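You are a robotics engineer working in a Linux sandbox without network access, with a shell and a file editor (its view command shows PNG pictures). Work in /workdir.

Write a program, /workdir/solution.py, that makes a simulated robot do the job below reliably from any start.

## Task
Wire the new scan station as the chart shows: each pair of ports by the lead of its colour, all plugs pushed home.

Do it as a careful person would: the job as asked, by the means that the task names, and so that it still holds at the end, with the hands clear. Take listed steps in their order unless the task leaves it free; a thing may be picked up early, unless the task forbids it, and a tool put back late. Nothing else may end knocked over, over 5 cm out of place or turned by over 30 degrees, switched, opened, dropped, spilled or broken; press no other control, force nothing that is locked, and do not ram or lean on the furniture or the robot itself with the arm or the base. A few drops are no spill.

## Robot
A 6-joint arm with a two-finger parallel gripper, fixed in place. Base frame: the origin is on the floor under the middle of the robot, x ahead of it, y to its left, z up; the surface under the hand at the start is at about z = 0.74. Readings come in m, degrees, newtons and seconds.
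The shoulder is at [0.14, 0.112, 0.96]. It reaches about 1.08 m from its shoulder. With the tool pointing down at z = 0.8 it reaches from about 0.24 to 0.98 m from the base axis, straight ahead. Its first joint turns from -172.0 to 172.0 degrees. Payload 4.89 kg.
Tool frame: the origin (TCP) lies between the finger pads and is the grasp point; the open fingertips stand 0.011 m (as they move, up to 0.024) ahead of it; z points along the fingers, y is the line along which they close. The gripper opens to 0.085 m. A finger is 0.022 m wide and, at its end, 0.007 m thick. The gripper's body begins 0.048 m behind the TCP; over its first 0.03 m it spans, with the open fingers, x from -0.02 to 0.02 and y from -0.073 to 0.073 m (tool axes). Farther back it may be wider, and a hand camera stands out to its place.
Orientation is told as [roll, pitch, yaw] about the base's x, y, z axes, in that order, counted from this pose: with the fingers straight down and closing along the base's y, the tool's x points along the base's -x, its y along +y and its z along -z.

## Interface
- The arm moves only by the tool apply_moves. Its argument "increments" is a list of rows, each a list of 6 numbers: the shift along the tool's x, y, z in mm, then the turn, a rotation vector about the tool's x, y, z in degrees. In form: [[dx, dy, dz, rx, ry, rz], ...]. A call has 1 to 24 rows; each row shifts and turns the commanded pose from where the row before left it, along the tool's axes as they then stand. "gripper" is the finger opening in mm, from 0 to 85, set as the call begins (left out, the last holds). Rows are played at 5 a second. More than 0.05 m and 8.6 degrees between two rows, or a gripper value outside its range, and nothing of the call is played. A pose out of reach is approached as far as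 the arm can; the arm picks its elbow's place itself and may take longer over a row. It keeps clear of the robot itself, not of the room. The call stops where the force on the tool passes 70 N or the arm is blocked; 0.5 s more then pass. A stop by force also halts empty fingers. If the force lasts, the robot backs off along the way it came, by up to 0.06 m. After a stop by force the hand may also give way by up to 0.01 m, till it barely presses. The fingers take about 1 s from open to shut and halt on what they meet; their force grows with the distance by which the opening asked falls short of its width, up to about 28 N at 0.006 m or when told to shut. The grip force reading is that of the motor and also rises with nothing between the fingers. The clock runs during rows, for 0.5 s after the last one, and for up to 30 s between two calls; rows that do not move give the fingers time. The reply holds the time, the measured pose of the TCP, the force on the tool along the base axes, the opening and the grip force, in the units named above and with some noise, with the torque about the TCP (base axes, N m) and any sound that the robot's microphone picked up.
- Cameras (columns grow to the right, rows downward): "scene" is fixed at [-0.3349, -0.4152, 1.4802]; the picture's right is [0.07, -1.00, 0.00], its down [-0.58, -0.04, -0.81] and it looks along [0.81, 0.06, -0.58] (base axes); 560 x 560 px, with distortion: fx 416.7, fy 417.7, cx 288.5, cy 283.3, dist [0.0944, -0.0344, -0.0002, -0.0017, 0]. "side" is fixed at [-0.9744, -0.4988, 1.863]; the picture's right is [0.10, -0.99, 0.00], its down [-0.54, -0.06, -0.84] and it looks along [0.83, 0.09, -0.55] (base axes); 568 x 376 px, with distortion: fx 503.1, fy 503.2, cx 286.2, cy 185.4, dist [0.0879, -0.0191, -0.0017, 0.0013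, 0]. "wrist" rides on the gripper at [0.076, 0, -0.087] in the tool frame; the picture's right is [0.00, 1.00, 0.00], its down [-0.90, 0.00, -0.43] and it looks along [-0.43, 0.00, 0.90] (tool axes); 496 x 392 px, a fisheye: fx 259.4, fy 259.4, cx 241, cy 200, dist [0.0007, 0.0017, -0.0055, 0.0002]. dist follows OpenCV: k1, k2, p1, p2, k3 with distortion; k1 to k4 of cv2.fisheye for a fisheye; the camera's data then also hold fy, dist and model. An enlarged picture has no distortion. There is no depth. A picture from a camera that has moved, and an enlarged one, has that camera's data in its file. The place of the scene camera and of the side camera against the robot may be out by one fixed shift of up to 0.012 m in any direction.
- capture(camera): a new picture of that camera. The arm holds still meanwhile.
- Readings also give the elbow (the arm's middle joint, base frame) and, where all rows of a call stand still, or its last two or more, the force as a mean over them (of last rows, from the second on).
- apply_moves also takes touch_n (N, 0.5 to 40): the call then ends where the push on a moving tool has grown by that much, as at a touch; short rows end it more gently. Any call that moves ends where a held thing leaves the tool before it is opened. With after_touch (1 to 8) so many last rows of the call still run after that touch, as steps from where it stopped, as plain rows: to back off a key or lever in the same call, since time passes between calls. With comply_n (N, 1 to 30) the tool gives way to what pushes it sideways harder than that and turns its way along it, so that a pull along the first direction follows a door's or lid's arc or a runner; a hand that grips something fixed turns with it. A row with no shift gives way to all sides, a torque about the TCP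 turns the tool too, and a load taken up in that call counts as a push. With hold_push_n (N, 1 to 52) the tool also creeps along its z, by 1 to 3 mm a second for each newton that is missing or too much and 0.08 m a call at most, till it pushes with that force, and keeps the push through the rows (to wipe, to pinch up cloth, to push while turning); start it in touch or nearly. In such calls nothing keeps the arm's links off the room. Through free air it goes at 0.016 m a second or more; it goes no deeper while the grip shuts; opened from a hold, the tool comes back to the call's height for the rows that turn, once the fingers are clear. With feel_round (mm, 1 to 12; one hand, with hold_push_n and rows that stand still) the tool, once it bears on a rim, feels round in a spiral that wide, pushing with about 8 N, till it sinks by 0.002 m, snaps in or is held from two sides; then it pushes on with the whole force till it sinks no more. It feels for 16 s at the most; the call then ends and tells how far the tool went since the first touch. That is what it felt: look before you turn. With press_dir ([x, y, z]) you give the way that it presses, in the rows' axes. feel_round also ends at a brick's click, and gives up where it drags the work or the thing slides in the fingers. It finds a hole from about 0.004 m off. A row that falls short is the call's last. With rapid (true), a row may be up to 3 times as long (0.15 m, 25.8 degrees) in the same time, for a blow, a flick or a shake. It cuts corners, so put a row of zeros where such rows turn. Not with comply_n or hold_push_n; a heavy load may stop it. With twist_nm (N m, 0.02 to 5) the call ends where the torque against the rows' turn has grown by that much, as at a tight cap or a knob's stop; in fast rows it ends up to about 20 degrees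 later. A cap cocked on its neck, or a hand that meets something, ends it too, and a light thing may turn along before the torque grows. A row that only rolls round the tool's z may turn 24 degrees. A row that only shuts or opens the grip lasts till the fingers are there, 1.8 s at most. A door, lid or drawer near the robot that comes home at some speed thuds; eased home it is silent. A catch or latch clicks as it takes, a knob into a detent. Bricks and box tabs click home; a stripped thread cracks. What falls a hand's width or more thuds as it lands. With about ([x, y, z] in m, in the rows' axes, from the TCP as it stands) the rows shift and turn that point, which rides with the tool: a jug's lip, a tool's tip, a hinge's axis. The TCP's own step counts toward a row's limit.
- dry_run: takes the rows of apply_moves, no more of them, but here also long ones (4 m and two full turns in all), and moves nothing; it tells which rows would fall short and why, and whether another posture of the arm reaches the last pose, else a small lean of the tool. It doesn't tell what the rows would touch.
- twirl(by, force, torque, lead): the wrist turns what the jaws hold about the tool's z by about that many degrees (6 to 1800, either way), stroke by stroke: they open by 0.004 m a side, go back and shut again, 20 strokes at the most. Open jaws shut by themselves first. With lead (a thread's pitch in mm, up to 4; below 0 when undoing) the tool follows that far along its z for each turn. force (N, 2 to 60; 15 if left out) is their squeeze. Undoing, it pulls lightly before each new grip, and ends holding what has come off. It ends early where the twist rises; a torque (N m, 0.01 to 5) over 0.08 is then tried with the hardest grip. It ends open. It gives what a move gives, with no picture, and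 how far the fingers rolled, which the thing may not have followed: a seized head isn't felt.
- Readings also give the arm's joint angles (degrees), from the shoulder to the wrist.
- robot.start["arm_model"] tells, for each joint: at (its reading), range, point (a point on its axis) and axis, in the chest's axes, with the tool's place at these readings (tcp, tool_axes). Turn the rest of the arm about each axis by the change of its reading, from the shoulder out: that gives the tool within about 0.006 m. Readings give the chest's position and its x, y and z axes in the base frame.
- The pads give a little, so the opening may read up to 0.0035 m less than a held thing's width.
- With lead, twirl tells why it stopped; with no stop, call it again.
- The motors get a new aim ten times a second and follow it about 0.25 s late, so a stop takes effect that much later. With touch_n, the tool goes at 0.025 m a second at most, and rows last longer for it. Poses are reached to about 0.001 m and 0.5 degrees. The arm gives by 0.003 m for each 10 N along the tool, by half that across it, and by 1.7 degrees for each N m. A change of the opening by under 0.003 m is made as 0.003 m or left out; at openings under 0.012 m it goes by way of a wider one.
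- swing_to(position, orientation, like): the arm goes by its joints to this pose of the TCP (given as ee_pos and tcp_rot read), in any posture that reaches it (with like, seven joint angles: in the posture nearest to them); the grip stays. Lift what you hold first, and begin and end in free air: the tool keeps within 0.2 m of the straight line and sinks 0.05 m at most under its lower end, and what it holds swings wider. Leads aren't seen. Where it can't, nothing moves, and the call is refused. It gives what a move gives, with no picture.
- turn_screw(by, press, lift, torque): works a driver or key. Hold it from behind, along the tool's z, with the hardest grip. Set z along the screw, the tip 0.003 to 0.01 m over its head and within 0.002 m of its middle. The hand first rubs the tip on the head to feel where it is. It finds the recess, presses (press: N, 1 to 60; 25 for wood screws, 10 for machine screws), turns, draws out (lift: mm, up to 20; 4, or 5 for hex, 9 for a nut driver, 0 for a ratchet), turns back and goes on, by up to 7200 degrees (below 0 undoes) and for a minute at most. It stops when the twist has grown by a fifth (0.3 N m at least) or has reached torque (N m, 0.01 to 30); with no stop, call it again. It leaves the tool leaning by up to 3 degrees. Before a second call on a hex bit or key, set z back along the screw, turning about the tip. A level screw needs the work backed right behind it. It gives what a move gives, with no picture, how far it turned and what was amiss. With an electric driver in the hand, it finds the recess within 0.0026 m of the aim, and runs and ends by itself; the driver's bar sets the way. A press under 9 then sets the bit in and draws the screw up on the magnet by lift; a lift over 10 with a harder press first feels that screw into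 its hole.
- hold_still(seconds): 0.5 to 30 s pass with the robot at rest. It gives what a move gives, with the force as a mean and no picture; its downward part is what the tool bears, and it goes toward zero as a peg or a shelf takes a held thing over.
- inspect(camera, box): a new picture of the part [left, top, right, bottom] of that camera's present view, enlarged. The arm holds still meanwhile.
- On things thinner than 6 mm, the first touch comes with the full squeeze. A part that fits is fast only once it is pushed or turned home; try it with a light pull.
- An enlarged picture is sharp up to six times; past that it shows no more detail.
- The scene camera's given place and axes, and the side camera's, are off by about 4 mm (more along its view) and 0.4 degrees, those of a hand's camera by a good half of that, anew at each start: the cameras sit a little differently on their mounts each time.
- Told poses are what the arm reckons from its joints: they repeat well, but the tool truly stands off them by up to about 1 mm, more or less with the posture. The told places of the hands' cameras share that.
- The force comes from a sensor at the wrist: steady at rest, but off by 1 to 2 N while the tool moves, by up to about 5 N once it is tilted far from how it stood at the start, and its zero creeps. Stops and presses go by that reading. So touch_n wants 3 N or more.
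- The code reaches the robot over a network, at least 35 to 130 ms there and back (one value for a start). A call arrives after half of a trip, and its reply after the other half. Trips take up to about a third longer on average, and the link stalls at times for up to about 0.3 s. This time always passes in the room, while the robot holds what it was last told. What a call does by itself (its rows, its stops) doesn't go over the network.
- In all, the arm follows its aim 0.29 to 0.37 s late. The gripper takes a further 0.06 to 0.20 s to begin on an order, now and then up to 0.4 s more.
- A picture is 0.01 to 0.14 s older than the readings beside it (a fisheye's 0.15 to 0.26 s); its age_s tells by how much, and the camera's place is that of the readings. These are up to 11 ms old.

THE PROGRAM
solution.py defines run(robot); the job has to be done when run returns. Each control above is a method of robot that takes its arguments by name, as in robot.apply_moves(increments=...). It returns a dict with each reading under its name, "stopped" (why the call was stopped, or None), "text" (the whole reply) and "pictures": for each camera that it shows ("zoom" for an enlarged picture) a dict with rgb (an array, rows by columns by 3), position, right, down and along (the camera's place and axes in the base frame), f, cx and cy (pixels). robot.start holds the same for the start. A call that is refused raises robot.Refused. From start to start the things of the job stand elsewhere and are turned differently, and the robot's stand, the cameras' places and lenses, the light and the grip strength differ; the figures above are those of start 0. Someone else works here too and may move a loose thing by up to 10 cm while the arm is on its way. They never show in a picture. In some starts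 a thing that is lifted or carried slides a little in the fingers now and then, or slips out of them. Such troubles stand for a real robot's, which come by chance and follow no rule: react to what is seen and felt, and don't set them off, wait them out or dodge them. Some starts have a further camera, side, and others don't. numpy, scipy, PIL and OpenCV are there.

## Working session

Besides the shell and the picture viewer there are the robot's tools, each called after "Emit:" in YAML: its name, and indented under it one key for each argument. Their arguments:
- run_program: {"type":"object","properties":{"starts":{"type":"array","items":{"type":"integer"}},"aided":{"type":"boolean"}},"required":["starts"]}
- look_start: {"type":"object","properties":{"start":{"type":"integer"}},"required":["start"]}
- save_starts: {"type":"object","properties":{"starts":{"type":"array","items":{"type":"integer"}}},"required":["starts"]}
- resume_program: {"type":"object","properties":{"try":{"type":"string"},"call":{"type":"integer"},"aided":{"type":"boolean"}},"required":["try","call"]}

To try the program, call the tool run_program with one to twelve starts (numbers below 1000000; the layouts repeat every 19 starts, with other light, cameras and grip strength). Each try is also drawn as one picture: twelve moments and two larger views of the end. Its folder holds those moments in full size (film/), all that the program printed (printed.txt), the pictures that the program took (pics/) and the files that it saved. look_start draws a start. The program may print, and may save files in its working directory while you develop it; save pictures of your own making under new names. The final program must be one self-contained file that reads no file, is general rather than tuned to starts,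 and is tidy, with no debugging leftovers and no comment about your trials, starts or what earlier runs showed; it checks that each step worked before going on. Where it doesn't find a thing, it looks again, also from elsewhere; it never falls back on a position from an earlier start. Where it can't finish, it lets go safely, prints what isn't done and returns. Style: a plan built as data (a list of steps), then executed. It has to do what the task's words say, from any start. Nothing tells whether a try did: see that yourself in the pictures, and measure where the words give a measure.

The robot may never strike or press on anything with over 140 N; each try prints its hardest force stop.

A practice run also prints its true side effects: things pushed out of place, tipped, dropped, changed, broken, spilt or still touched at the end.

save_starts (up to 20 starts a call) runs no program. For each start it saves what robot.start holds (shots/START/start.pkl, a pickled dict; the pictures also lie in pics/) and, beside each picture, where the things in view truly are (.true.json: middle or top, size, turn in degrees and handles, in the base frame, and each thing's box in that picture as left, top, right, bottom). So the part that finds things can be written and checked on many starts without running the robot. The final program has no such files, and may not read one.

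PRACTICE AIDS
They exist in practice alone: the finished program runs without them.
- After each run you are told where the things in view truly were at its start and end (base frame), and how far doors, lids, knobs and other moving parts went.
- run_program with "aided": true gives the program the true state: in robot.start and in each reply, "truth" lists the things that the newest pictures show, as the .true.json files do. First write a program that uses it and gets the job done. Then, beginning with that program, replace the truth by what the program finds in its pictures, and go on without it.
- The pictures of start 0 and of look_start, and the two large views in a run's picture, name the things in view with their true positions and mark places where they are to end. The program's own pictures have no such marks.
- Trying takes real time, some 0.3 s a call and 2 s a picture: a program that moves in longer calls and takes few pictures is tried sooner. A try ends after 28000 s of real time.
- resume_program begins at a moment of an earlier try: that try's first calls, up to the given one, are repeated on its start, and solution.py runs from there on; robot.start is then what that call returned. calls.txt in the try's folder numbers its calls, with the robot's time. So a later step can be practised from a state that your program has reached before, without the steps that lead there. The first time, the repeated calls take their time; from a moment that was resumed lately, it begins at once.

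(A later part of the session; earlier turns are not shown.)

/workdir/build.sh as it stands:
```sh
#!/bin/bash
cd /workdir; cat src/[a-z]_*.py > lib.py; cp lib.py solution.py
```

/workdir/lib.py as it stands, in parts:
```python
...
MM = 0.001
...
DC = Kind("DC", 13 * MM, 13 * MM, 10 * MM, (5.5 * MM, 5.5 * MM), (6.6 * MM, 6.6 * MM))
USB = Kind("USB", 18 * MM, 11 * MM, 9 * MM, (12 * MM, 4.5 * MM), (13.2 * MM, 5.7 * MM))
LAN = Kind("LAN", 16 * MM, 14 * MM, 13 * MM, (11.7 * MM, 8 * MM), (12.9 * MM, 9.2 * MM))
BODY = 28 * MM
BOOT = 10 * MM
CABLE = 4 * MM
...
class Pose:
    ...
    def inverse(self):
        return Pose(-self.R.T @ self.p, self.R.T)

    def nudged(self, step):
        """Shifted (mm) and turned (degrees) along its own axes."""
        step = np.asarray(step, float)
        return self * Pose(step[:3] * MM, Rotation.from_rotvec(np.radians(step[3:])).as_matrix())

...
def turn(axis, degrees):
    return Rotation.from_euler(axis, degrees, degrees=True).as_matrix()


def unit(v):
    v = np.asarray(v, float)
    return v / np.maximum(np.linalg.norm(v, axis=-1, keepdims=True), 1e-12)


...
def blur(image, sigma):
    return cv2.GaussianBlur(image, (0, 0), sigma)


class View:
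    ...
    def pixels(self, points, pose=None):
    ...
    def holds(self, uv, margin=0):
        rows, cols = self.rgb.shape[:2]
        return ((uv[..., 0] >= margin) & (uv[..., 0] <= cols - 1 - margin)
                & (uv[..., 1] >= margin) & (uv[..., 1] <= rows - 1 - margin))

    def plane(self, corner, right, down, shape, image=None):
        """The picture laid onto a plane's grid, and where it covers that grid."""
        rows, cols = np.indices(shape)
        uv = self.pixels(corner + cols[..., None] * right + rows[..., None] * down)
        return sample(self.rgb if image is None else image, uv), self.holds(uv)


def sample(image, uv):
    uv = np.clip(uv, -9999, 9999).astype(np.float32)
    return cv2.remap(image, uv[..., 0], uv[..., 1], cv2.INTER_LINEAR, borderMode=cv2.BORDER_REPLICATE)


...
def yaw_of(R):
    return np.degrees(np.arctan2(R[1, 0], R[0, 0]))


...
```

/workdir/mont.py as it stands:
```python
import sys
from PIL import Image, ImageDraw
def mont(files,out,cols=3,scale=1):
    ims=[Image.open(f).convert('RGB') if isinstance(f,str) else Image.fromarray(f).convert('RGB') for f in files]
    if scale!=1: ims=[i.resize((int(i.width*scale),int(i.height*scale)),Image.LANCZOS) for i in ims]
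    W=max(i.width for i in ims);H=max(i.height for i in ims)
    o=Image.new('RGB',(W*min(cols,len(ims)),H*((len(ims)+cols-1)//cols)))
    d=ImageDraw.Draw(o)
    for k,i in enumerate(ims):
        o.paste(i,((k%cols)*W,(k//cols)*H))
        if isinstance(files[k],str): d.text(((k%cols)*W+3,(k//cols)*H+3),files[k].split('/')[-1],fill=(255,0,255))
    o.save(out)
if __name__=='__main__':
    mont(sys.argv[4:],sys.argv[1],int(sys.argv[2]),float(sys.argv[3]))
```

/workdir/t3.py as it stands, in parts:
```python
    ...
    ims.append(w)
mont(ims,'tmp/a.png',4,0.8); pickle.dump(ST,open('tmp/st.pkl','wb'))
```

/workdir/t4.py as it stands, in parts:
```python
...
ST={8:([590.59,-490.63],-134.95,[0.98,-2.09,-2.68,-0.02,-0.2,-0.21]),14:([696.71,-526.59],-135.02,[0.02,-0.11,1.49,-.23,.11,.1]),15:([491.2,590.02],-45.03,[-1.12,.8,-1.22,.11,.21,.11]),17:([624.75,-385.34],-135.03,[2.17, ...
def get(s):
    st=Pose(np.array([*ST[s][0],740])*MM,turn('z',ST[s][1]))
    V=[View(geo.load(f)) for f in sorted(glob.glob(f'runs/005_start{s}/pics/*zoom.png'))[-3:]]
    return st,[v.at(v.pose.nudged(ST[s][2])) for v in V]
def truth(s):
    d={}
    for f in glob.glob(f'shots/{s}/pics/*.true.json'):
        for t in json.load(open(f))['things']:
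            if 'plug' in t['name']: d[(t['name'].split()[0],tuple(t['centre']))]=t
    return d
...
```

```bash
cd /workdir; cat > src/d_plugs.py <<'EOF'

# -------------------------------------------------------------------- seeing the plugs
# A plug's frame has its origin in the middle of the body, x toward the tip and z up.

# Tints as log(red / green) and log(blue / green), counted from the table's tint.
TINTS = {"blue": (-0.45, 0.67), "green": (-0.62, -0.31), "red": (0.86, 0.10), "yellow": (0.08, -0.95)}
NEUTRAL = np.array([-0.075, 0.17])
COLOURS = ("black", "blue", "red", "green", "yellow", "white")
ROUNDING = 2 * MM


def ramp(values, low, high):
    return np.clip((values - low) / (high - low), 0, 1).astype(np.float32)


def tint_and_shade(rgb, table):
    """Tint and log brightness of pixels, with the table's colour taken as plain."""
    logs = np.log(rgb * (table.mean(-1, keepdims=True) / table) + 6)
    return logs[..., [0, 2]] - logs[..., 1:2], logs.mean(-1)


def tinted(tint, colour):
    """How surely each tint is that of a coloured lead."""
    strength = np.linalg.norm(TINTS[colour])
    along = tint @ np.array(TINTS[colour]) / strength
    least = 0.36 if colour == "blue" else 0.18
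    return ramp(along, least, least + 0.16) * ramp(along / (np.linalg.norm(tint, axis=-1) + 1e-6), 0.8, 0.9)


def colour_maps(view):
    """For a view from above: how surely each pixel shows each lead, and the table's colour."""
    table = cv2.medianBlur(view.rgb.astype(np.uint8), 71).astype(np.float32) + 1
    tint, shade = tint_and_shade(blur(view.rgb, 0.8), table)
    shade = shade - np.log(table.mean(-1) + 6)
    maps = {colour: tinted(tint, colour) for colour in TINTS}
    neutral = ramp(np.linalg.norm(tint - NEUTRAL, axis=-1), 0.24, 0.15)
    maps["black"] = neutral * ramp(tint[..., 1] - 0.12 * shade, 0.08, 0.16) * ramp(shade, -0.08, -0.28)
    maps["white"] = neutral * ramp(tint[..., 1], 0.0, 0.06) * ramp(shade, 0.08, 0.22)
    return np.dstack([maps[colour] for colour in COLOURS]), table


def plug_template(kind, heading, cell):
    """Weights that sum to one over a plug and its cord lying free, and to less elsewhere."""
    n = int(46 * MM / cell)
    y, x = np.mgrid[-n:n + 1, -n:n + 1] * cell
    along, across = np.moveaxis(np.dstack([x, y]) @ turn("z", heading)[:2, :2], -1, 0)
    across, side = abs(across), kind.width / 2
    body = (abs(along) < BODY / 2) & (across < side)
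    cord = (along < -BODY / 2) & (along > -42 * MM) & (across < CABLE / 2)
    beside = (abs(along) < BODY / 2 + 5 * MM) & (across > side + MM) & (across < side + 5 * MM)
    ends = (abs(abs(along) - BODY / 2 - 3.5 * MM) < 2.5 * MM) & (across > 4.5 * MM) & (across < side + MM)
    ahead = (along > BODY / 2 + kind.tip + 2 * MM) & (along < 42 * MM) & (across < 3 * MM)
    zones = ((body, 0.8), (cord, 0.2), (beside, -0.3), (ends, -0.12), (ahead, -0.1))
    return sum(zone * (weight / zone.sum()) for zone, weight in zones).astype(np.float32)


def spot_plugs(chance, kind, cell, count):
    """The likeliest plugs in a map of one colour, as (score, column, row, heading)."""
    headings = np.arange(0, 360, 7.5)
    scores = np.array([cv2.filter2D(chance, -1, plug_template(kind, heading, cell),
                                    borderType=cv2.BORDER_CONSTANT) for heading in headings])
    best, found = scores.max(0), []
    for _ in range(count):
        row, col = np.unravel_index(np.argmax(best), best.shape)
        if best[row, col] < 0.45:
            break
        found.append((best[row, col], col, row, headings[np.argmax(scores[:, row, col])]))
        mask = (plug_template(kind, found[-1][3], cell) > 0).astype(np.uint8)
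        rows, cols = np.nonzero(cv2.dilate(mask, np.ones((int(10 * MM / cell),) * 2, np.uint8)))
        best[np.clip(rows + row - len(mask) // 2, 0, best.shape[0] - 1),
             np.clip(cols + col - len(mask) // 2, 0, best.shape[1] - 1)] = 0
    return found


def outline(kind, eye):
    """Points where sight lines from the eye graze a plug, and the way outward at each."""
    half = np.array([BODY, kind.width, kind.height]) / 2 - ROUNDING
    points, outward = [], []
    for axis, first, second in itertools.product(range(3), (-1, 1), (-1, 1)):
        others = [k for k in range(3) if k != axis]
        corner = np.zeros(3)
        corner[others] = half[others] * [first, second]
        if np.sum((eye - corner)[others] * [first, second] > 0) != 1:
            continue
        way = np.eye(3)[axis]
        out = unit(np.cross(way, eye - corner))
        out *= np.sign(out @ np.sign(corner))
        for t in np.linspace(-1, 1, int(2 * half[axis] / MM) + 1) * half[axis]:
            point = corner + t * way + ROUNDING * out
            sight = unit(point - eye)
            nearest = point - sight * (point[1:] @ sight[1:]) / (sight[1:] @ sight[1:])
            if not (nearest[0] < 0 and np.linalg.norm(nearest[1:]) < 4.6 * MM and point[0] < -half[0]):
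                points.append(point)
                outward.append(out)
    side = unit(np.cross([1, 0, 0], eye))
    for back, sign in itertools.product([*np.arange(1, 9.5, 1.0), *np.arange(11.5, 18, 1.5)], (-1, 1)):
        radius = (3.8 - 0.1 * back) * MM if back < BOOT / MM else CABLE / 2
        point = np.array([-BODY / 2 - back * MM, 0, 0]) + sign * radius * side
        line = point + unit(point - eye) * np.arange(-30, 31)[:, None] * MM
        if not np.all(abs(line) < half + ROUNDING + 0.5 * MM, axis=1).any():
            points.append(point)
            outward.append(sign * side)
    return np.array(points), np.array(outward)


class PlugPicture:
    """A close view, prepared for finding the edges of a plug of one colour."""

    def __init__(self, view, colour, kind, table, guess):
        self.view, self.kind = view, kind
        self.logs = np.log(blur(view.rgb, 0.8) + 25)
        self.pixel = np.linalg.norm(guess.p - view.pose.p) / view.picture["f"]
        if colour in TINTS:
            self.chance = tinted(tint_and_shade(blur(view.rgb, 1.2), table)[0], colour)
            return
        tint = tint_and_shade(blur(view.rgb, 2.0), table)[0]
        shade = tint_and_shade(blur(view.rgb, 1.0), table)[1]
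        neutral = ramp(np.linalg.norm(tint - NEUTRAL, axis=-1), 0.26, 0.18) * ramp(tint[..., 1], 0.04, 0.11)
        top = guess([(x * MM, y * MM, kind.height / 2) for x in range(-10, 11, 2) for y in range(-4, 5, 2)])
        own = sample(shade, view.pixels(top)[None])
        if colour == "black":
            self.chance = neutral * ramp(shade - np.median(own), 0.9, 0.6)
        else:
            self.chance = neutral * ramp(shade - np.percentile(own, 70), -0.85, -0.55)

    def edges(self, pose, reach):
        """Outline points, their normals in the picture, the edges' places along them, weights."""
        points, outward = outline(self.kind, pose.inverse()(self.view.pose.p))
        uv = self.view.pixels(pose(points))
        normal = unit(self.view.pixels(pose(points + outward * 0.1 * MM)) - uv)
        width = max(2, int(0.6 * MM / self.pixel))
        steps = np.arange(-int(reach / self.pixel) - width - 3, int(reach / self.pixel) + width + 4)
        lines = uv[:, None] + normal[:, None] * steps[:, None]
        spread = [normal[:, None, ::-1] * [k, -k] * 0.2 * MM / self.pixel for k in range(-2, 3)]
        chance = np.mean([sample(self.chance, lines + aside) for aside in spread], 0)
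        logs = np.mean([sample(self.logs, lines + aside) for aside in spread], 0)
        drop = ndimage.correlate1d(chance, np.r_[np.ones(width), 0, -np.ones(width)] / width, 1, mode="nearest")
        sharp = np.linalg.norm(np.gradient(logs, axis=1), axis=2)
        score = np.maximum(drop, 0) * (sharp + 0.01) * np.exp(-0.5 * (steps * self.pixel / reach) ** 2)
        best = np.argmax(score[:, width:-width], 1) + width
        each = np.arange(len(points))
        before, here, after = (sharp[each, best + k] for k in (-1, 0, 1))
        fine = np.clip(0.5 * (before - after) / np.minimum(before - 2 * here + after, -1e-6), -1, 1)
        weight = ramp(drop[each, best], 0.2, 0.55) * self.view.holds(uv, 4)
        return points, normal, np.sum(uv * normal, 1) + steps[best] + fine, weight


def fit_plug(pictures, prior, spread, start=None, reaches=(3.0, 1.5, 0.8, 0.5)):
    """Fits a plug's pose to its outline; spread (mm, degrees) is how far the prior may be out.

    Returns the pose and, for each picture, the share of the outline that lies on an edge.
    """
    step = np.zeros(6) if start is None else np.array(start, float)

    def gaps(x, found):
        pose = prior.nudged(x)
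        return [(np.sum(picture.view.pixels(pose(points)) * normal, 1) - place) * picture.pixel
                for picture, (points, normal, place, _) in zip(pictures, found)]

    for reach in reaches:
        found = [picture.edges(prior.nudged(step), reach * MM) for picture in pictures]
        weights = np.concatenate([edges[3] for edges in found])
        scale = max(0.2 * reach, 0.12) * MM

        def misfit(x):
            gap = np.concatenate(gaps(x, found)) / scale
            return np.r_[0.5 * weights * np.sign(gap) * np.sqrt(np.log1p(gap * gap)), x / spread]

        step = least_squares(misfit, step, x_scale=np.minimum(spread, 3.0), max_nfev=25).x
    support = [np.mean((abs(gap) < 0.2 * MM + picture.pixel) * edges[3])
               for picture, gap, edges in zip(pictures, gaps(step, found), found)]
    return prior.nudged(step), support

EOF
./build.sh; cat > viz.py <<'EOF'
from lib import *
def overlay(P,pose,gain=1.5,crop=None):
    v=P.view; im=np.clip(255*(v.rgb*gain/255)**0.8,0,255).astype(np.uint8).copy()
    pts,n,pl,w=P.edges(pose,0.5*MM); uv=v.pixels(pose(pts)); gap=(np.sum(uv*n,1)-pl)*P.pixel
    for q,ww,g in zip(uv,w,gap): cv2.circle(im,(int(q[0]*16),int(q[1]*16)),20,(0,255,255) if ww>0.5 and abs(g)<.3*MM else (255,0,255),-1,cv2.LINE_AA,4)
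    k=P.kind; tip=[(BODY/2+k.tip,a*k.tip_size[0]/2,b*k.tip_size[1]/2) for a,b in((1,1),(1,-1),(-1,-1),(-1,1))]
    cv2.polylines(im,[(v.pixels(pose(tip))*16).astype(np.int32)],True,(255,128,0),1,cv2.LINE_AA,4)
    if crop:
        c=v.pixels(pose.p).astype(int); r=int(crop/P.pixel); im=cv2.resize(cv2.getRectSubPix(im,(2*r,2*r),(float(c[0]),float(c[1]))),(330,330),interpolation=cv2.INTER_CUBIC)
    return im
def angles(R):
    a=Rotation.from_matrix(R).as_euler('ZYX',degrees=True); return np.round(a,1)
EOF
cat > t5.py <<'EOF'
from t4 import *
from viz import *
from mont import mont
import time
KIND=dict(black=DC,red=DC,blue=USB,green=USB,white=USB,yellow=LAN)
PAL=np.array([[90,90,90],[0,80,255],[255,0,0],[0,200,0],[255,230,0],[255,255,255]],float)
ims=[]
for s in ST:
    st,V=get(s); shape=(370,1180); cell=MM; corner=np.array([-.56,-.37,.009])
    maps=np.zeros((*shape,6),np.float32); best=np.full(shape,9.0)
    X=corner[0]+np.arange(shape[1])*cell
    t=time.time()
    for v in V:
        m,table=colour_maps(v); parts=[v.plane(st(corner),st.R[:,0]*cell,st.R[:,1]*cell,shape,np.ascontiguousarray(m[...,k:k+3])) for k in (0,3)]
        d=np.where(parts[0][1],abs(X-st.inverse()(v.pose.p)[0]),9); take=d<best; maps[take]=np.dstack([p[0] for p in parts])[take]; best=np.minimum(best,d)
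    im=np.clip(maps@PAL,0,255).astype(np.uint8); T=truth(s)
    for k,c in enumerate(COLOURS):
        out=[]
        for sc,col,row,hd in spot_plugs(np.ascontiguousarray(maps[...,k]),KIND[c],cell,4):
            p=st(corner+[col*cell,row*cell,0]); cv2.arrowedLine(im,(col,row),(int(col+25*np.cos(np.radians(hd))),int(row+25*np.sin(np.radians(hd)))),(255,0,255),1)
            e=[(np.linalg.norm(p[:2]-q[1][:2]),tt['yaw']) for q,tt in T.items() if q[0]==c]
            out.append((round(float(sc),2),)+((round(min(e)[0]*1000,1),round(hd+yaw_of(st.R)-min(e)[1]-90)) if e else ()))
        print(s,c,str(out).replace('np.float64',''))
    print(time.time()-t)
    ims.append(im[::-1])
mont(ims,'tmp/a.png',1,1)
EOF
python3 t5.py
```

```text
8 black [(0.89, (1.7), -2), (0.87, (1.6), -2)]
8 blue [(0.95, (0.5), -2), (0.94, (1.3), -2)]
8 red [(0.94, (0.8), -2), (0.92, (0.5), -2), (0.47, (45.6), 178), (0.46, (64.6), 178)]
8 green [(0.97, (1.9), -1), (0.96, (0.7), -1)]
8 yellow [(0.94, (1.4), -1), (0.91, (1.3), -1), (0.49, (47.2), 172), (0.47, (47.4), 187)]
8 white [(0.92,), (0.88,)]
4.024716377258301
14 black [(0.88, (1.5), 1), (0.87, (1.4), 1)]
14 blue [(0.92, (1.7), -3), (0.9, (0.7), -5), (0.48, (124.6), 175), (0.45, (104.3), 175)]
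14 red [(0.95, (1.1), -1), (0.94, (1.5), 0), (0.5, (45.6), 172), (0.49, (139.7), 172)]
14 green [(0.96, (0.5), -1), (0.96, (0.6), -1)]
14 yellow [(0.95, (1.2), 1), (0.89, (2.7), 1), (0.52, (128.5), 1), (0.49, (51.3), 173)]
14 white [(0.97,), (0.96,)]
4.039843559265137
15 black [(0.85, (1.5), -1), (0.83, (1.3), -1)]
15 blue [(0.94, (0.8), -2), (0.92, (1.6), -2)]
15 red [(0.95, (1.0), -1), (0.95, (0.6), -1), (0.49, (45.7), 171), (0.48, (45.5), 186)]
15 green [(0.97, (1.2), -1), (0.97, (1.0), -1), (0.52, (189.1), 172)]
15 yellow [(0.94, (1.9), 3), (0.91, (1.9), 3), (0.5, (47.2), 175), (0.47, (47.1), 175)]
15 white [(0.92,), (0.92,)]
3.919661283493042
17 black [(0.91, (1.2), 1), (0.9, (1.1), 1)]
17 blue [(0.92, (1.4), 2), (0.92, (0.4), -1)]
17 red [(0.93, (0.5), 5), (0.91, (0.8), 0), (0.49, (48.7), 172), (0.48, (149.6), -33)]
17 green [(0.97, (0.5), 1), (0.97, (0.5), 1)]
17 yellow [(0.95, (1.8), 3), (0.94, (2.6), 3), (0.48, (51.3), 175), (0.46, (78.9), 175)]
17 white [(0.91,), (0.88,)]
4.013476610183716
```

View /workdir/tmp/a.png

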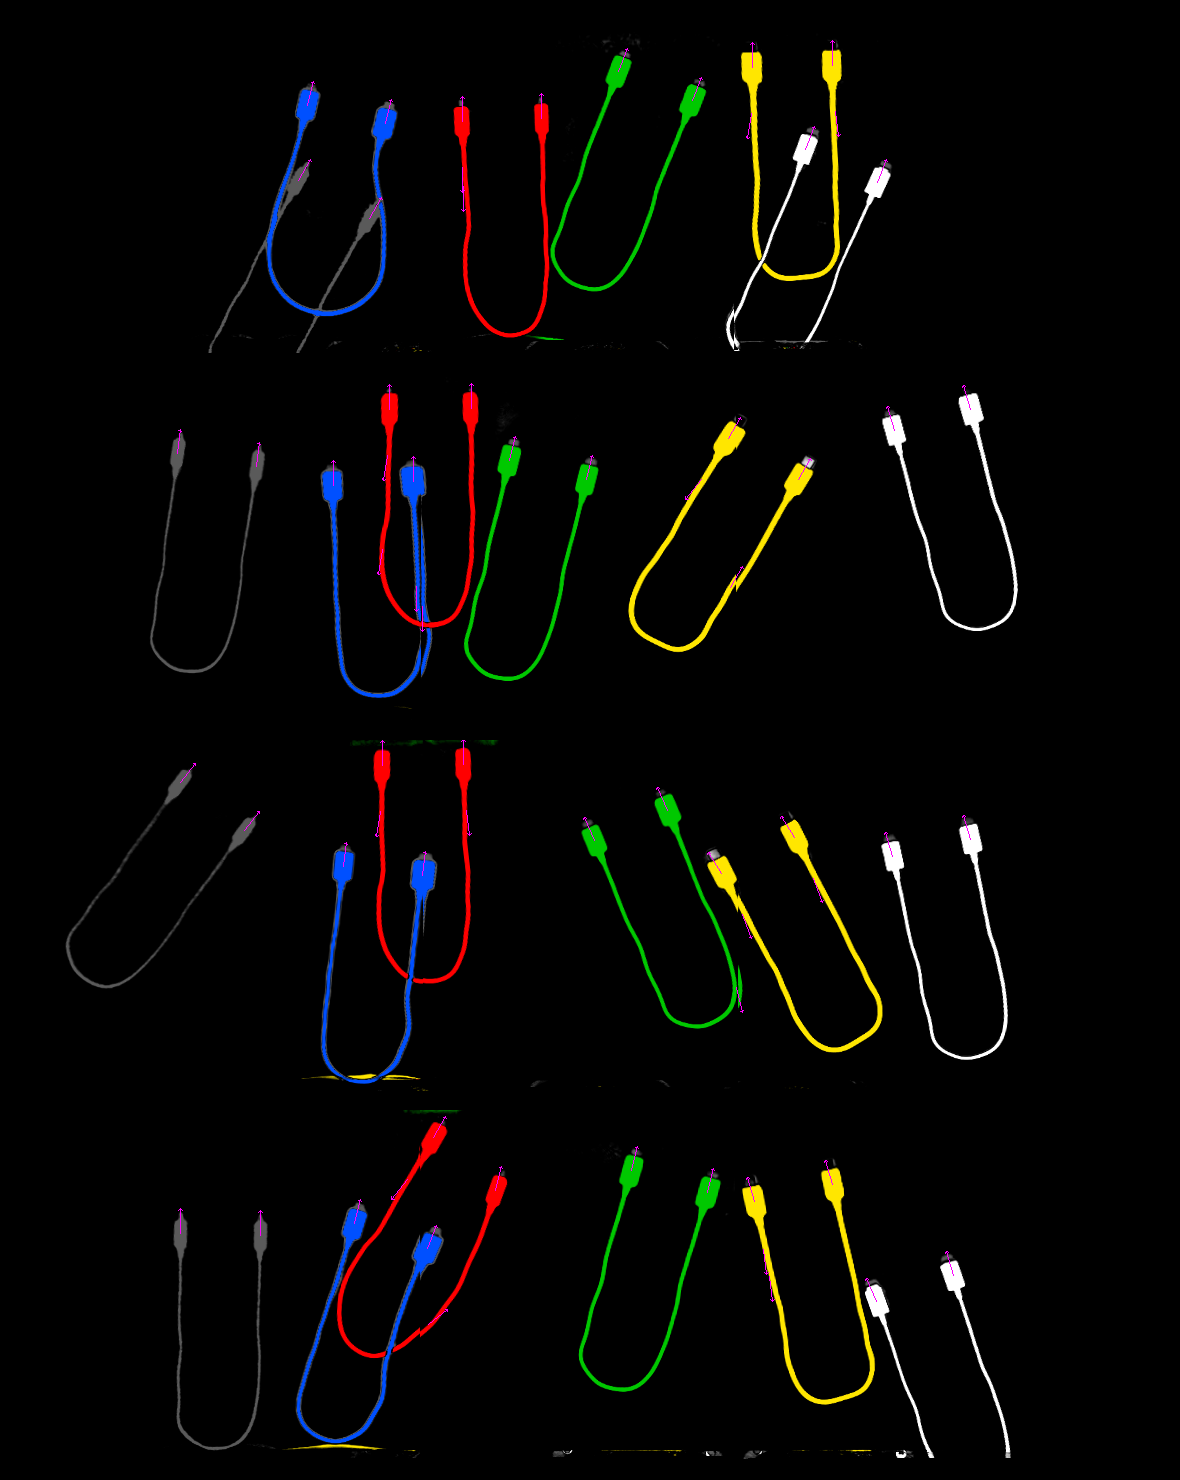

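```bash
cd /workdir && ls -la . src runs && cat build.sh && cat src/a_base.py src/b_station.py
```

```text
.:
total 140
drwxr-xr-x  8 agent agent  4096 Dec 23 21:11 .
drwxr-xr-x 22 root  root   4096 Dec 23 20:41 ..
-rw-r--r--  1 agent agent  1470 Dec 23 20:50 base.py
-rwxr-xr-x  1 agent agent    76 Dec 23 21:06 build.sh
-rw-r--r--  1 agent agent  2128 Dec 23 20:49 geo.py
-rw-r--r--  1 agent agent 30814 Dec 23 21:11 lib.py
-rw-r--r--  1 agent agent   756 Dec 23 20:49 mont.py
drwxr-xr-x  2 agent agent  4096 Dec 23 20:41 pics
-rw-r--r--  1 agent agent   748 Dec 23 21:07 rp.py
drwxr-xr-x  9 agent agent  4096 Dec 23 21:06 runs
drwxr-xr-x 21 agent agent  4096 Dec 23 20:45 shots
-rw-r--r--  1 agent agent 30814 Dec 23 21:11 solution.py
drwxr-xr-x  2 agent agent  4096 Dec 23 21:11 src
drwxr-xr-x  3 agent agent  4096 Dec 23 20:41 start0
-rw-r--r--  1 agent agent   773 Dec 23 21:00 t1.py
-rw-r--r--  1 agent agent  3391 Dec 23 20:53 t2.py
-rw-r--r--  1 agent agent   999 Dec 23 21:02 t3.py
-rw-r--r--  1 agent agent  1711 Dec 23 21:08 t4.py
-rw-r--r--  1 agent agent  1476 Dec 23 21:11 t5.py
drwxr-xr-x  2 agent agent  4096 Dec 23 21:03 tmp
-rw-r--r--  1 agent agent   892 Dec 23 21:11 viz.py

runs:
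total 36
drwxr-xr-x 9 agent agent 4096 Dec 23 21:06 .
drwxr-xr-x 8 agent agent 4096 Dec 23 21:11 ..
drwxr-xr-x 4 agent agent 4096 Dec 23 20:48 002_start0
drwxr-xr-x 4 agent agent 4096 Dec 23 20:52 003_start0
drwxr-xr-x 4 agent agent 4096 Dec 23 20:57 004_start0
drwxr-xr-x 4 agent agent 4096 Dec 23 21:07 005_start14
drwxr-xr-x 4 agent agent 4096 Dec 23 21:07 005_start15
drwxr-xr-x 4 agent agent 4096 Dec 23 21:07 005_start17
drwxr-xr-x 4 agent agent 4096 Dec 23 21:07 005_start8

src:
total 52
drwxr-xr-x 2 agent agent 4096 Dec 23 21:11 .
drwxr-xr-x 8 agent agent 4096 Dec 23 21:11 ..
-rw-r--r-- 1 agent agent 6108 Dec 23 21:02 a_base.py
-rw-r--r-- 1 agent agent 3928 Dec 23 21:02 b_station.py
-rw-r--r-- 1 agent agent 4008 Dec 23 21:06 c_ports.py
-rw-r--r-- 1 agent agent 9303 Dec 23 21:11 d_plugs.py
-rw-r--r-- 1 agent agent 4343 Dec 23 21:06 f_hand.py
-rw-r--r-- 1 agent agent 2073 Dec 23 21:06 m_main.py
-rw-r--r-- 1 agent agent 1051 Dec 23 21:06 z_debug.py
#!/bin/bash
cd /workdir; cat src/[a-z]_*.py > lib.py; cp lib.py solution.py
"""Wires the scan station as its chart shows.

The program finds the row of devices, measures the ports with the hand camera, reads the
chart, and then plugs the leads in one plug at a time. Lengths are in metres. The station
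frame has its origin on the table under the port TERMINAL 2, x to the right along the
fronts, y into the devices and z up.
"""
import itertools
from dataclasses import dataclass, field

import cv2
import numpy as np
from scipy import ndimage
from scipy.optimize import least_squares, linear_sum_assignment
from scipy.spatial.transform import Rotation

MM = 0.001
UP = np.array([0.0, 0.0, 1.0])
TABLE_Z = 0.74


# --------------------------------------------------------------------------- the things

@dataclass(frozen=True)
class Kind:
    """Measures of a type of plug and of the opening that takes it."""
    name: str
    width: float
    height: float
    tip: float
    tip_size: tuple
    hole: tuple


DC = Kind("DC", 13 * MM, 13 * MM, 10 * MM, (5.5 * MM, 5.5 * MM), (6.6 * MM, 6.6 * MM))
USB = Kind("USB", 18 * MM, 11 * MM, 9 * MM, (12 * MM, 4.5 * MM), (13.2 * MM, 5.7 * MM))
LAN = Kind("LAN", 16 * MM, 14 * MM, 13 * MM, (11.7 * MM, 8 * MM), (12.9 * MM, 9.2 * MM))
BODY = 28 * MM
BOOT = 10 * MM
CABLE = 4 * MM


@dataclass(frozen=True)
class Port:
    """A port: its name on the chart, its place along the fronts, and its device's shade."""
    name: str
    kind: Kind
    x: float
    dark: bool


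PORT_HEIGHT = 40 * MM
PORTS = (
    Port("PRINTER DC", DC, -350 * MM, False), Port("PRINTER USB", USB, -300 * MM, False),
    Port("POWER A", DC, -207 * MM, True), Port("POWER B", DC, -163 * MM, True),
    Port("TERMINAL DC", DC, -84 * MM, True), Port("TERMINAL 1", USB, -42 * MM, True),
    Port("TERMINAL 2", USB, 0.0, True), Port("TERMINAL 3", USB, 42 * MM, True),
    Port("TERMINAL LAN", LAN, 84 * MM, True), Port("NETWORK LAN", LAN, 168 * MM, False),
    Port("SCANNER USB", USB, 263 * MM, True), Port("SCALE USB", USB, 360 * MM, False))

# Housings as left, right, front, back and top in mm, then their grey value.
HOUSINGS = (
    (-390, -260, 0, 165, 90, 120), (-380, -270, 15, 125, 122, 45), (-233, -137, 0, 120, 74, 45),
    (-110, 110, 0, 85, 74, 45), (136, 200, 0, 86, 74, 200), (227, 299, 0, 96, 74, 40),
    (325, 465, 0, 150, 84, 90))


# ---------------------------------------------------------------------------- geometry

@dataclass
class Pose:
    """A place and three axes (the columns of R)."""
    p: np.ndarray
    R: np.ndarray

    def __mul__(self, other):
        return Pose(self.p + self.R @ other.p, self.R @ other.R)

    def __call__(self, points):
        return np.asarray(points, float) @ self.R.T + self.p

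    def inverse(self):
        return Pose(-self.R.T @ self.p, self.R.T)

    def nudged(self, step):
        """Shifted (mm) and turned (degrees) along its own axes."""
        step = np.asarray(step, float)
        return self * Pose(step[:3] * MM, Rotation.from_rotvec(np.radians(step[3:])).as_matrix())

    def shifted(self, shift):
        return Pose(self.p + shift, self.R)


def turn(axis, degrees):
    return Rotation.from_euler(axis, degrees, degrees=True).as_matrix()


def unit(v):
    v = np.asarray(v, float)
    return v / np.maximum(np.linalg.norm(v, axis=-1, keepdims=True), 1e-12)


def grey(rgb):
    return cv2.cvtColor(np.asarray(rgb, np.float32), cv2.COLOR_RGB2GRAY)


def blur(image, sigma):
    return cv2.GaussianBlur(image, (0, 0), sigma)


class View:
    """A picture with its camera; the pose's axes are right, down and along."""

    def __init__(self, picture, pose=None):
        self.picture = picture
        self.rgb = np.asarray(picture["rgb"], np.float32)
        self.pose = pose or Pose(np.array(picture["position"], float),
                                 np.array([picture[k] for k in ("right", "down", "along")], float).T)

    def at(self, pose):
        return View(self.picture, pose)

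    def pixels(self, points, pose=None):
        pose, pic = pose or self.pose, self.picture
        x, y, z = np.moveaxis((np.asarray(points, float) - pose.p) @ pose.R, -1, 0)
        if pic.get("model") == "fisheye":
            r = np.hypot(x, y) + 1e-12
            t = np.arctan2(r, z)
            scale = t * np.polyval([*pic["dist"][::-1], 1], t * t) / r
            a, b = np.where(t < 1.1, x * scale, 9), y * scale
        else:
            z = np.maximum(z, 1e-6)
            a, b = x / z, y / z
            if pic.get("model"):
                k1, k2, p1, p2, k3 = pic["dist"]
                r2 = np.minimum(a * a + b * b, 1.5)
                scale = np.polyval([k3, k2, k1, 1], r2)
                a, b = (a * scale + 2 * p1 * a * b + p2 * (r2 + 2 * a * a),
                        b * scale + 2 * p2 * a * b + p1 * (r2 + 2 * b * b))
        return np.stack([pic["f"] * a + pic["cx"], pic.get("fy", pic["f"]) * b + pic["cy"]], -1)

    def holds(self, uv, margin=0):
        rows, cols = self.rgb.shape[:2]
        return ((uv[..., 0] >= margin) & (uv[..., 0] <= cols - 1 - margin)
                & (uv[..., 1] >= margin) & (uv[..., 1] <= rows - 1 - margin))

    def plane(self, corner, right, down, shape, image=None):
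        """The picture laid onto a plane's grid, and where it covers that grid."""
        rows, cols = np.indices(shape)
        uv = self.pixels(corner + cols[..., None] * right + rows[..., None] * down)
        return sample(self.rgb if image is None else image, uv), self.holds(uv)


def sample(image, uv):
    uv = np.clip(uv, -9999, 9999).astype(np.float32)
    return cv2.remap(image, uv[..., 0], uv[..., 1], cv2.INTER_LINEAR, borderMode=cv2.BORDER_REPLICATE)


def peak(scores):
    """The highest score with its column and row, to a fraction of a cell."""
    _, best, _, (x, y) = cv2.minMaxLoc(scores)
    if not (0 < x < scores.shape[1] - 1 and 0 < y < scores.shape[0] - 1):
        return -1.0, np.array([x, y], float)
    lines = (scores[y, x - 1:x + 2], scores[y - 1:y + 2, x])
    return best, np.array([x, y]) + [0.5 * (a - c) / min(a - 2 * b + c, -1e-9) for a, b, c in lines]


class Trouble(Exception):
    """A step that did not work."""


# ------------------------------------------------------------------ finding the station

def station_marks():
    """Points on the housings and on the table round them, with their look (shade, tan)."""
    marks = []
    for left, right, front, back, top, shade in HOUSINGS:
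        xs = np.arange(left + 12, right - 11, 20)
        higher = [h for h in HOUSINGS if h[4] > top]
        for x, y in itertools.product(xs, np.arange(front + 12, back - 11, 30)):
            if not any(h[0] - 15 < x < h[1] + 15 and h[2] - 15 < y < h[3] + 40 for h in higher):
                marks.append((x, y, top, shade, 0))
        if front == 0:
            marks += [(x, 0, z, 0.75 * shade, 0.2) for x in xs for z in (20, 55)]
    marks += [(x, y, z, 25, 0) for x in range(-80, 81, 32) for y, z in ((105, 130), (120, 200))]
    marks += [(x, y, 0, 135, 1) for x in range(-480, 561, 30) for y in (-22, -60, -200)]
    marks += [(x, y, 0, 135, 1) for x in (-470, 560) for y in range(0, 121, 30)]
    marks = np.array(marks, float)
    return marks[:, :3] * MM, np.stack([np.log(marks[:, 3]), marks[:, 4]], 1)


def station_scores(view, centre, reach, cell, yaws):
    """How well the picture fits the station at each yaw and cell (x, y) round the centre."""
    points, looks = station_marks()
    pad, size = int(0.7 / cell), 2 * int(reach / cell) + 1
    total = size + 2 * pad
    rgb = blur(view.rgb, 1.0) + 6
    look = np.dstack([np.log(grey(rgb)), np.clip((rgb[..., 0] - rgb[..., 2]) / rgb.sum(2), -0.05, 0.2),
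                      np.ones(rgb.shape[:2], np.float32)])
    if view.picture.get("model") == "fisheye":
        look[int(0.58 * len(look)):, :, 2] = 0
    layers = {}
    for z in set(points[:, 2]):
        corner = np.array([*(centre[:2] - (total // 2) * cell), TABLE_Z + z])
        image, seen = view.plane(corner, np.array([0, cell, 0]), np.array([cell, 0, 0]), (total, total), look)
        seen = (seen & (image[..., 2] > 0.99)).astype(np.float32)[..., None]
        image = (image[..., :2] - [4.3, 0.05]).astype(np.float32) * seen
        layers[z] = np.dstack([image, image * image, seen])
    kinds, members = np.unique(looks, axis=0, return_inverse=True)
    scores = []
    for yaw in yaws:
        cells = np.rint((points @ turn("z", yaw).T)[:, :2] / cell).astype(int) + pad
        sums = np.zeros((len(kinds), size, size, 5), np.float32)
        for (i, j), z, member in zip(cells, points[:, 2], members.ravel()):
            sums[member] += layers[z][i:i + size, j:j + size]
        count = sums[..., 4:].sum(0) + 1e-6
        weights = kinds[:, None, None, :].astype(np.float32)
        mean, model = sums[..., :2].sum(0) / count, (sums[..., 4:] * weights).sum(0) / count
        spread = sums[..., 2:4].sum(0) / count - mean ** 2
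        model_spread = (sums[..., 4:] * weights ** 2).sum(0) / count - model ** 2
        joint = (sums[..., :2] * weights).sum(0) / count - mean * model
        fit = joint / np.sqrt((np.abs(spread) + [0.02, 1e-4]) * (np.abs(model_spread) + 0.02))
        scores.append(fit.mean(-1) * count[..., 0] / len(points))
    return np.array(scores)


def search_station(views, centre, reach, cell, yaws):
    """The station's pose that fits the pictures best, and its mean score."""
    scores = sum(station_scores(view, centre, reach, cell, yaws) for view in views)
    k, i, j = np.unravel_index(np.argmax(scores), scores.shape)
    x, y = centre[:2] + (np.array([i, j]) - scores.shape[1] // 2) * cell
    return Pose(np.array([x, y, TABLE_Z]), turn("z", yaws[k])), scores[k, i, j] / len(views)


def yaw_of(R):
    return np.degrees(np.arctan2(R[1, 0], R[0, 0]))


def rough_station(views, near=None):
    """Searches all round the robot, unless a pose is known, and then more finely."""
    near = near or search_station(views, np.zeros(3), 1.05, 0.02, np.arange(0, 360, 4.0))[0]
    return search_station(views, near.p, 0.05, 0.004, yaw_of(near.R) + np.arange(-5, 5.1, 0.5))
```

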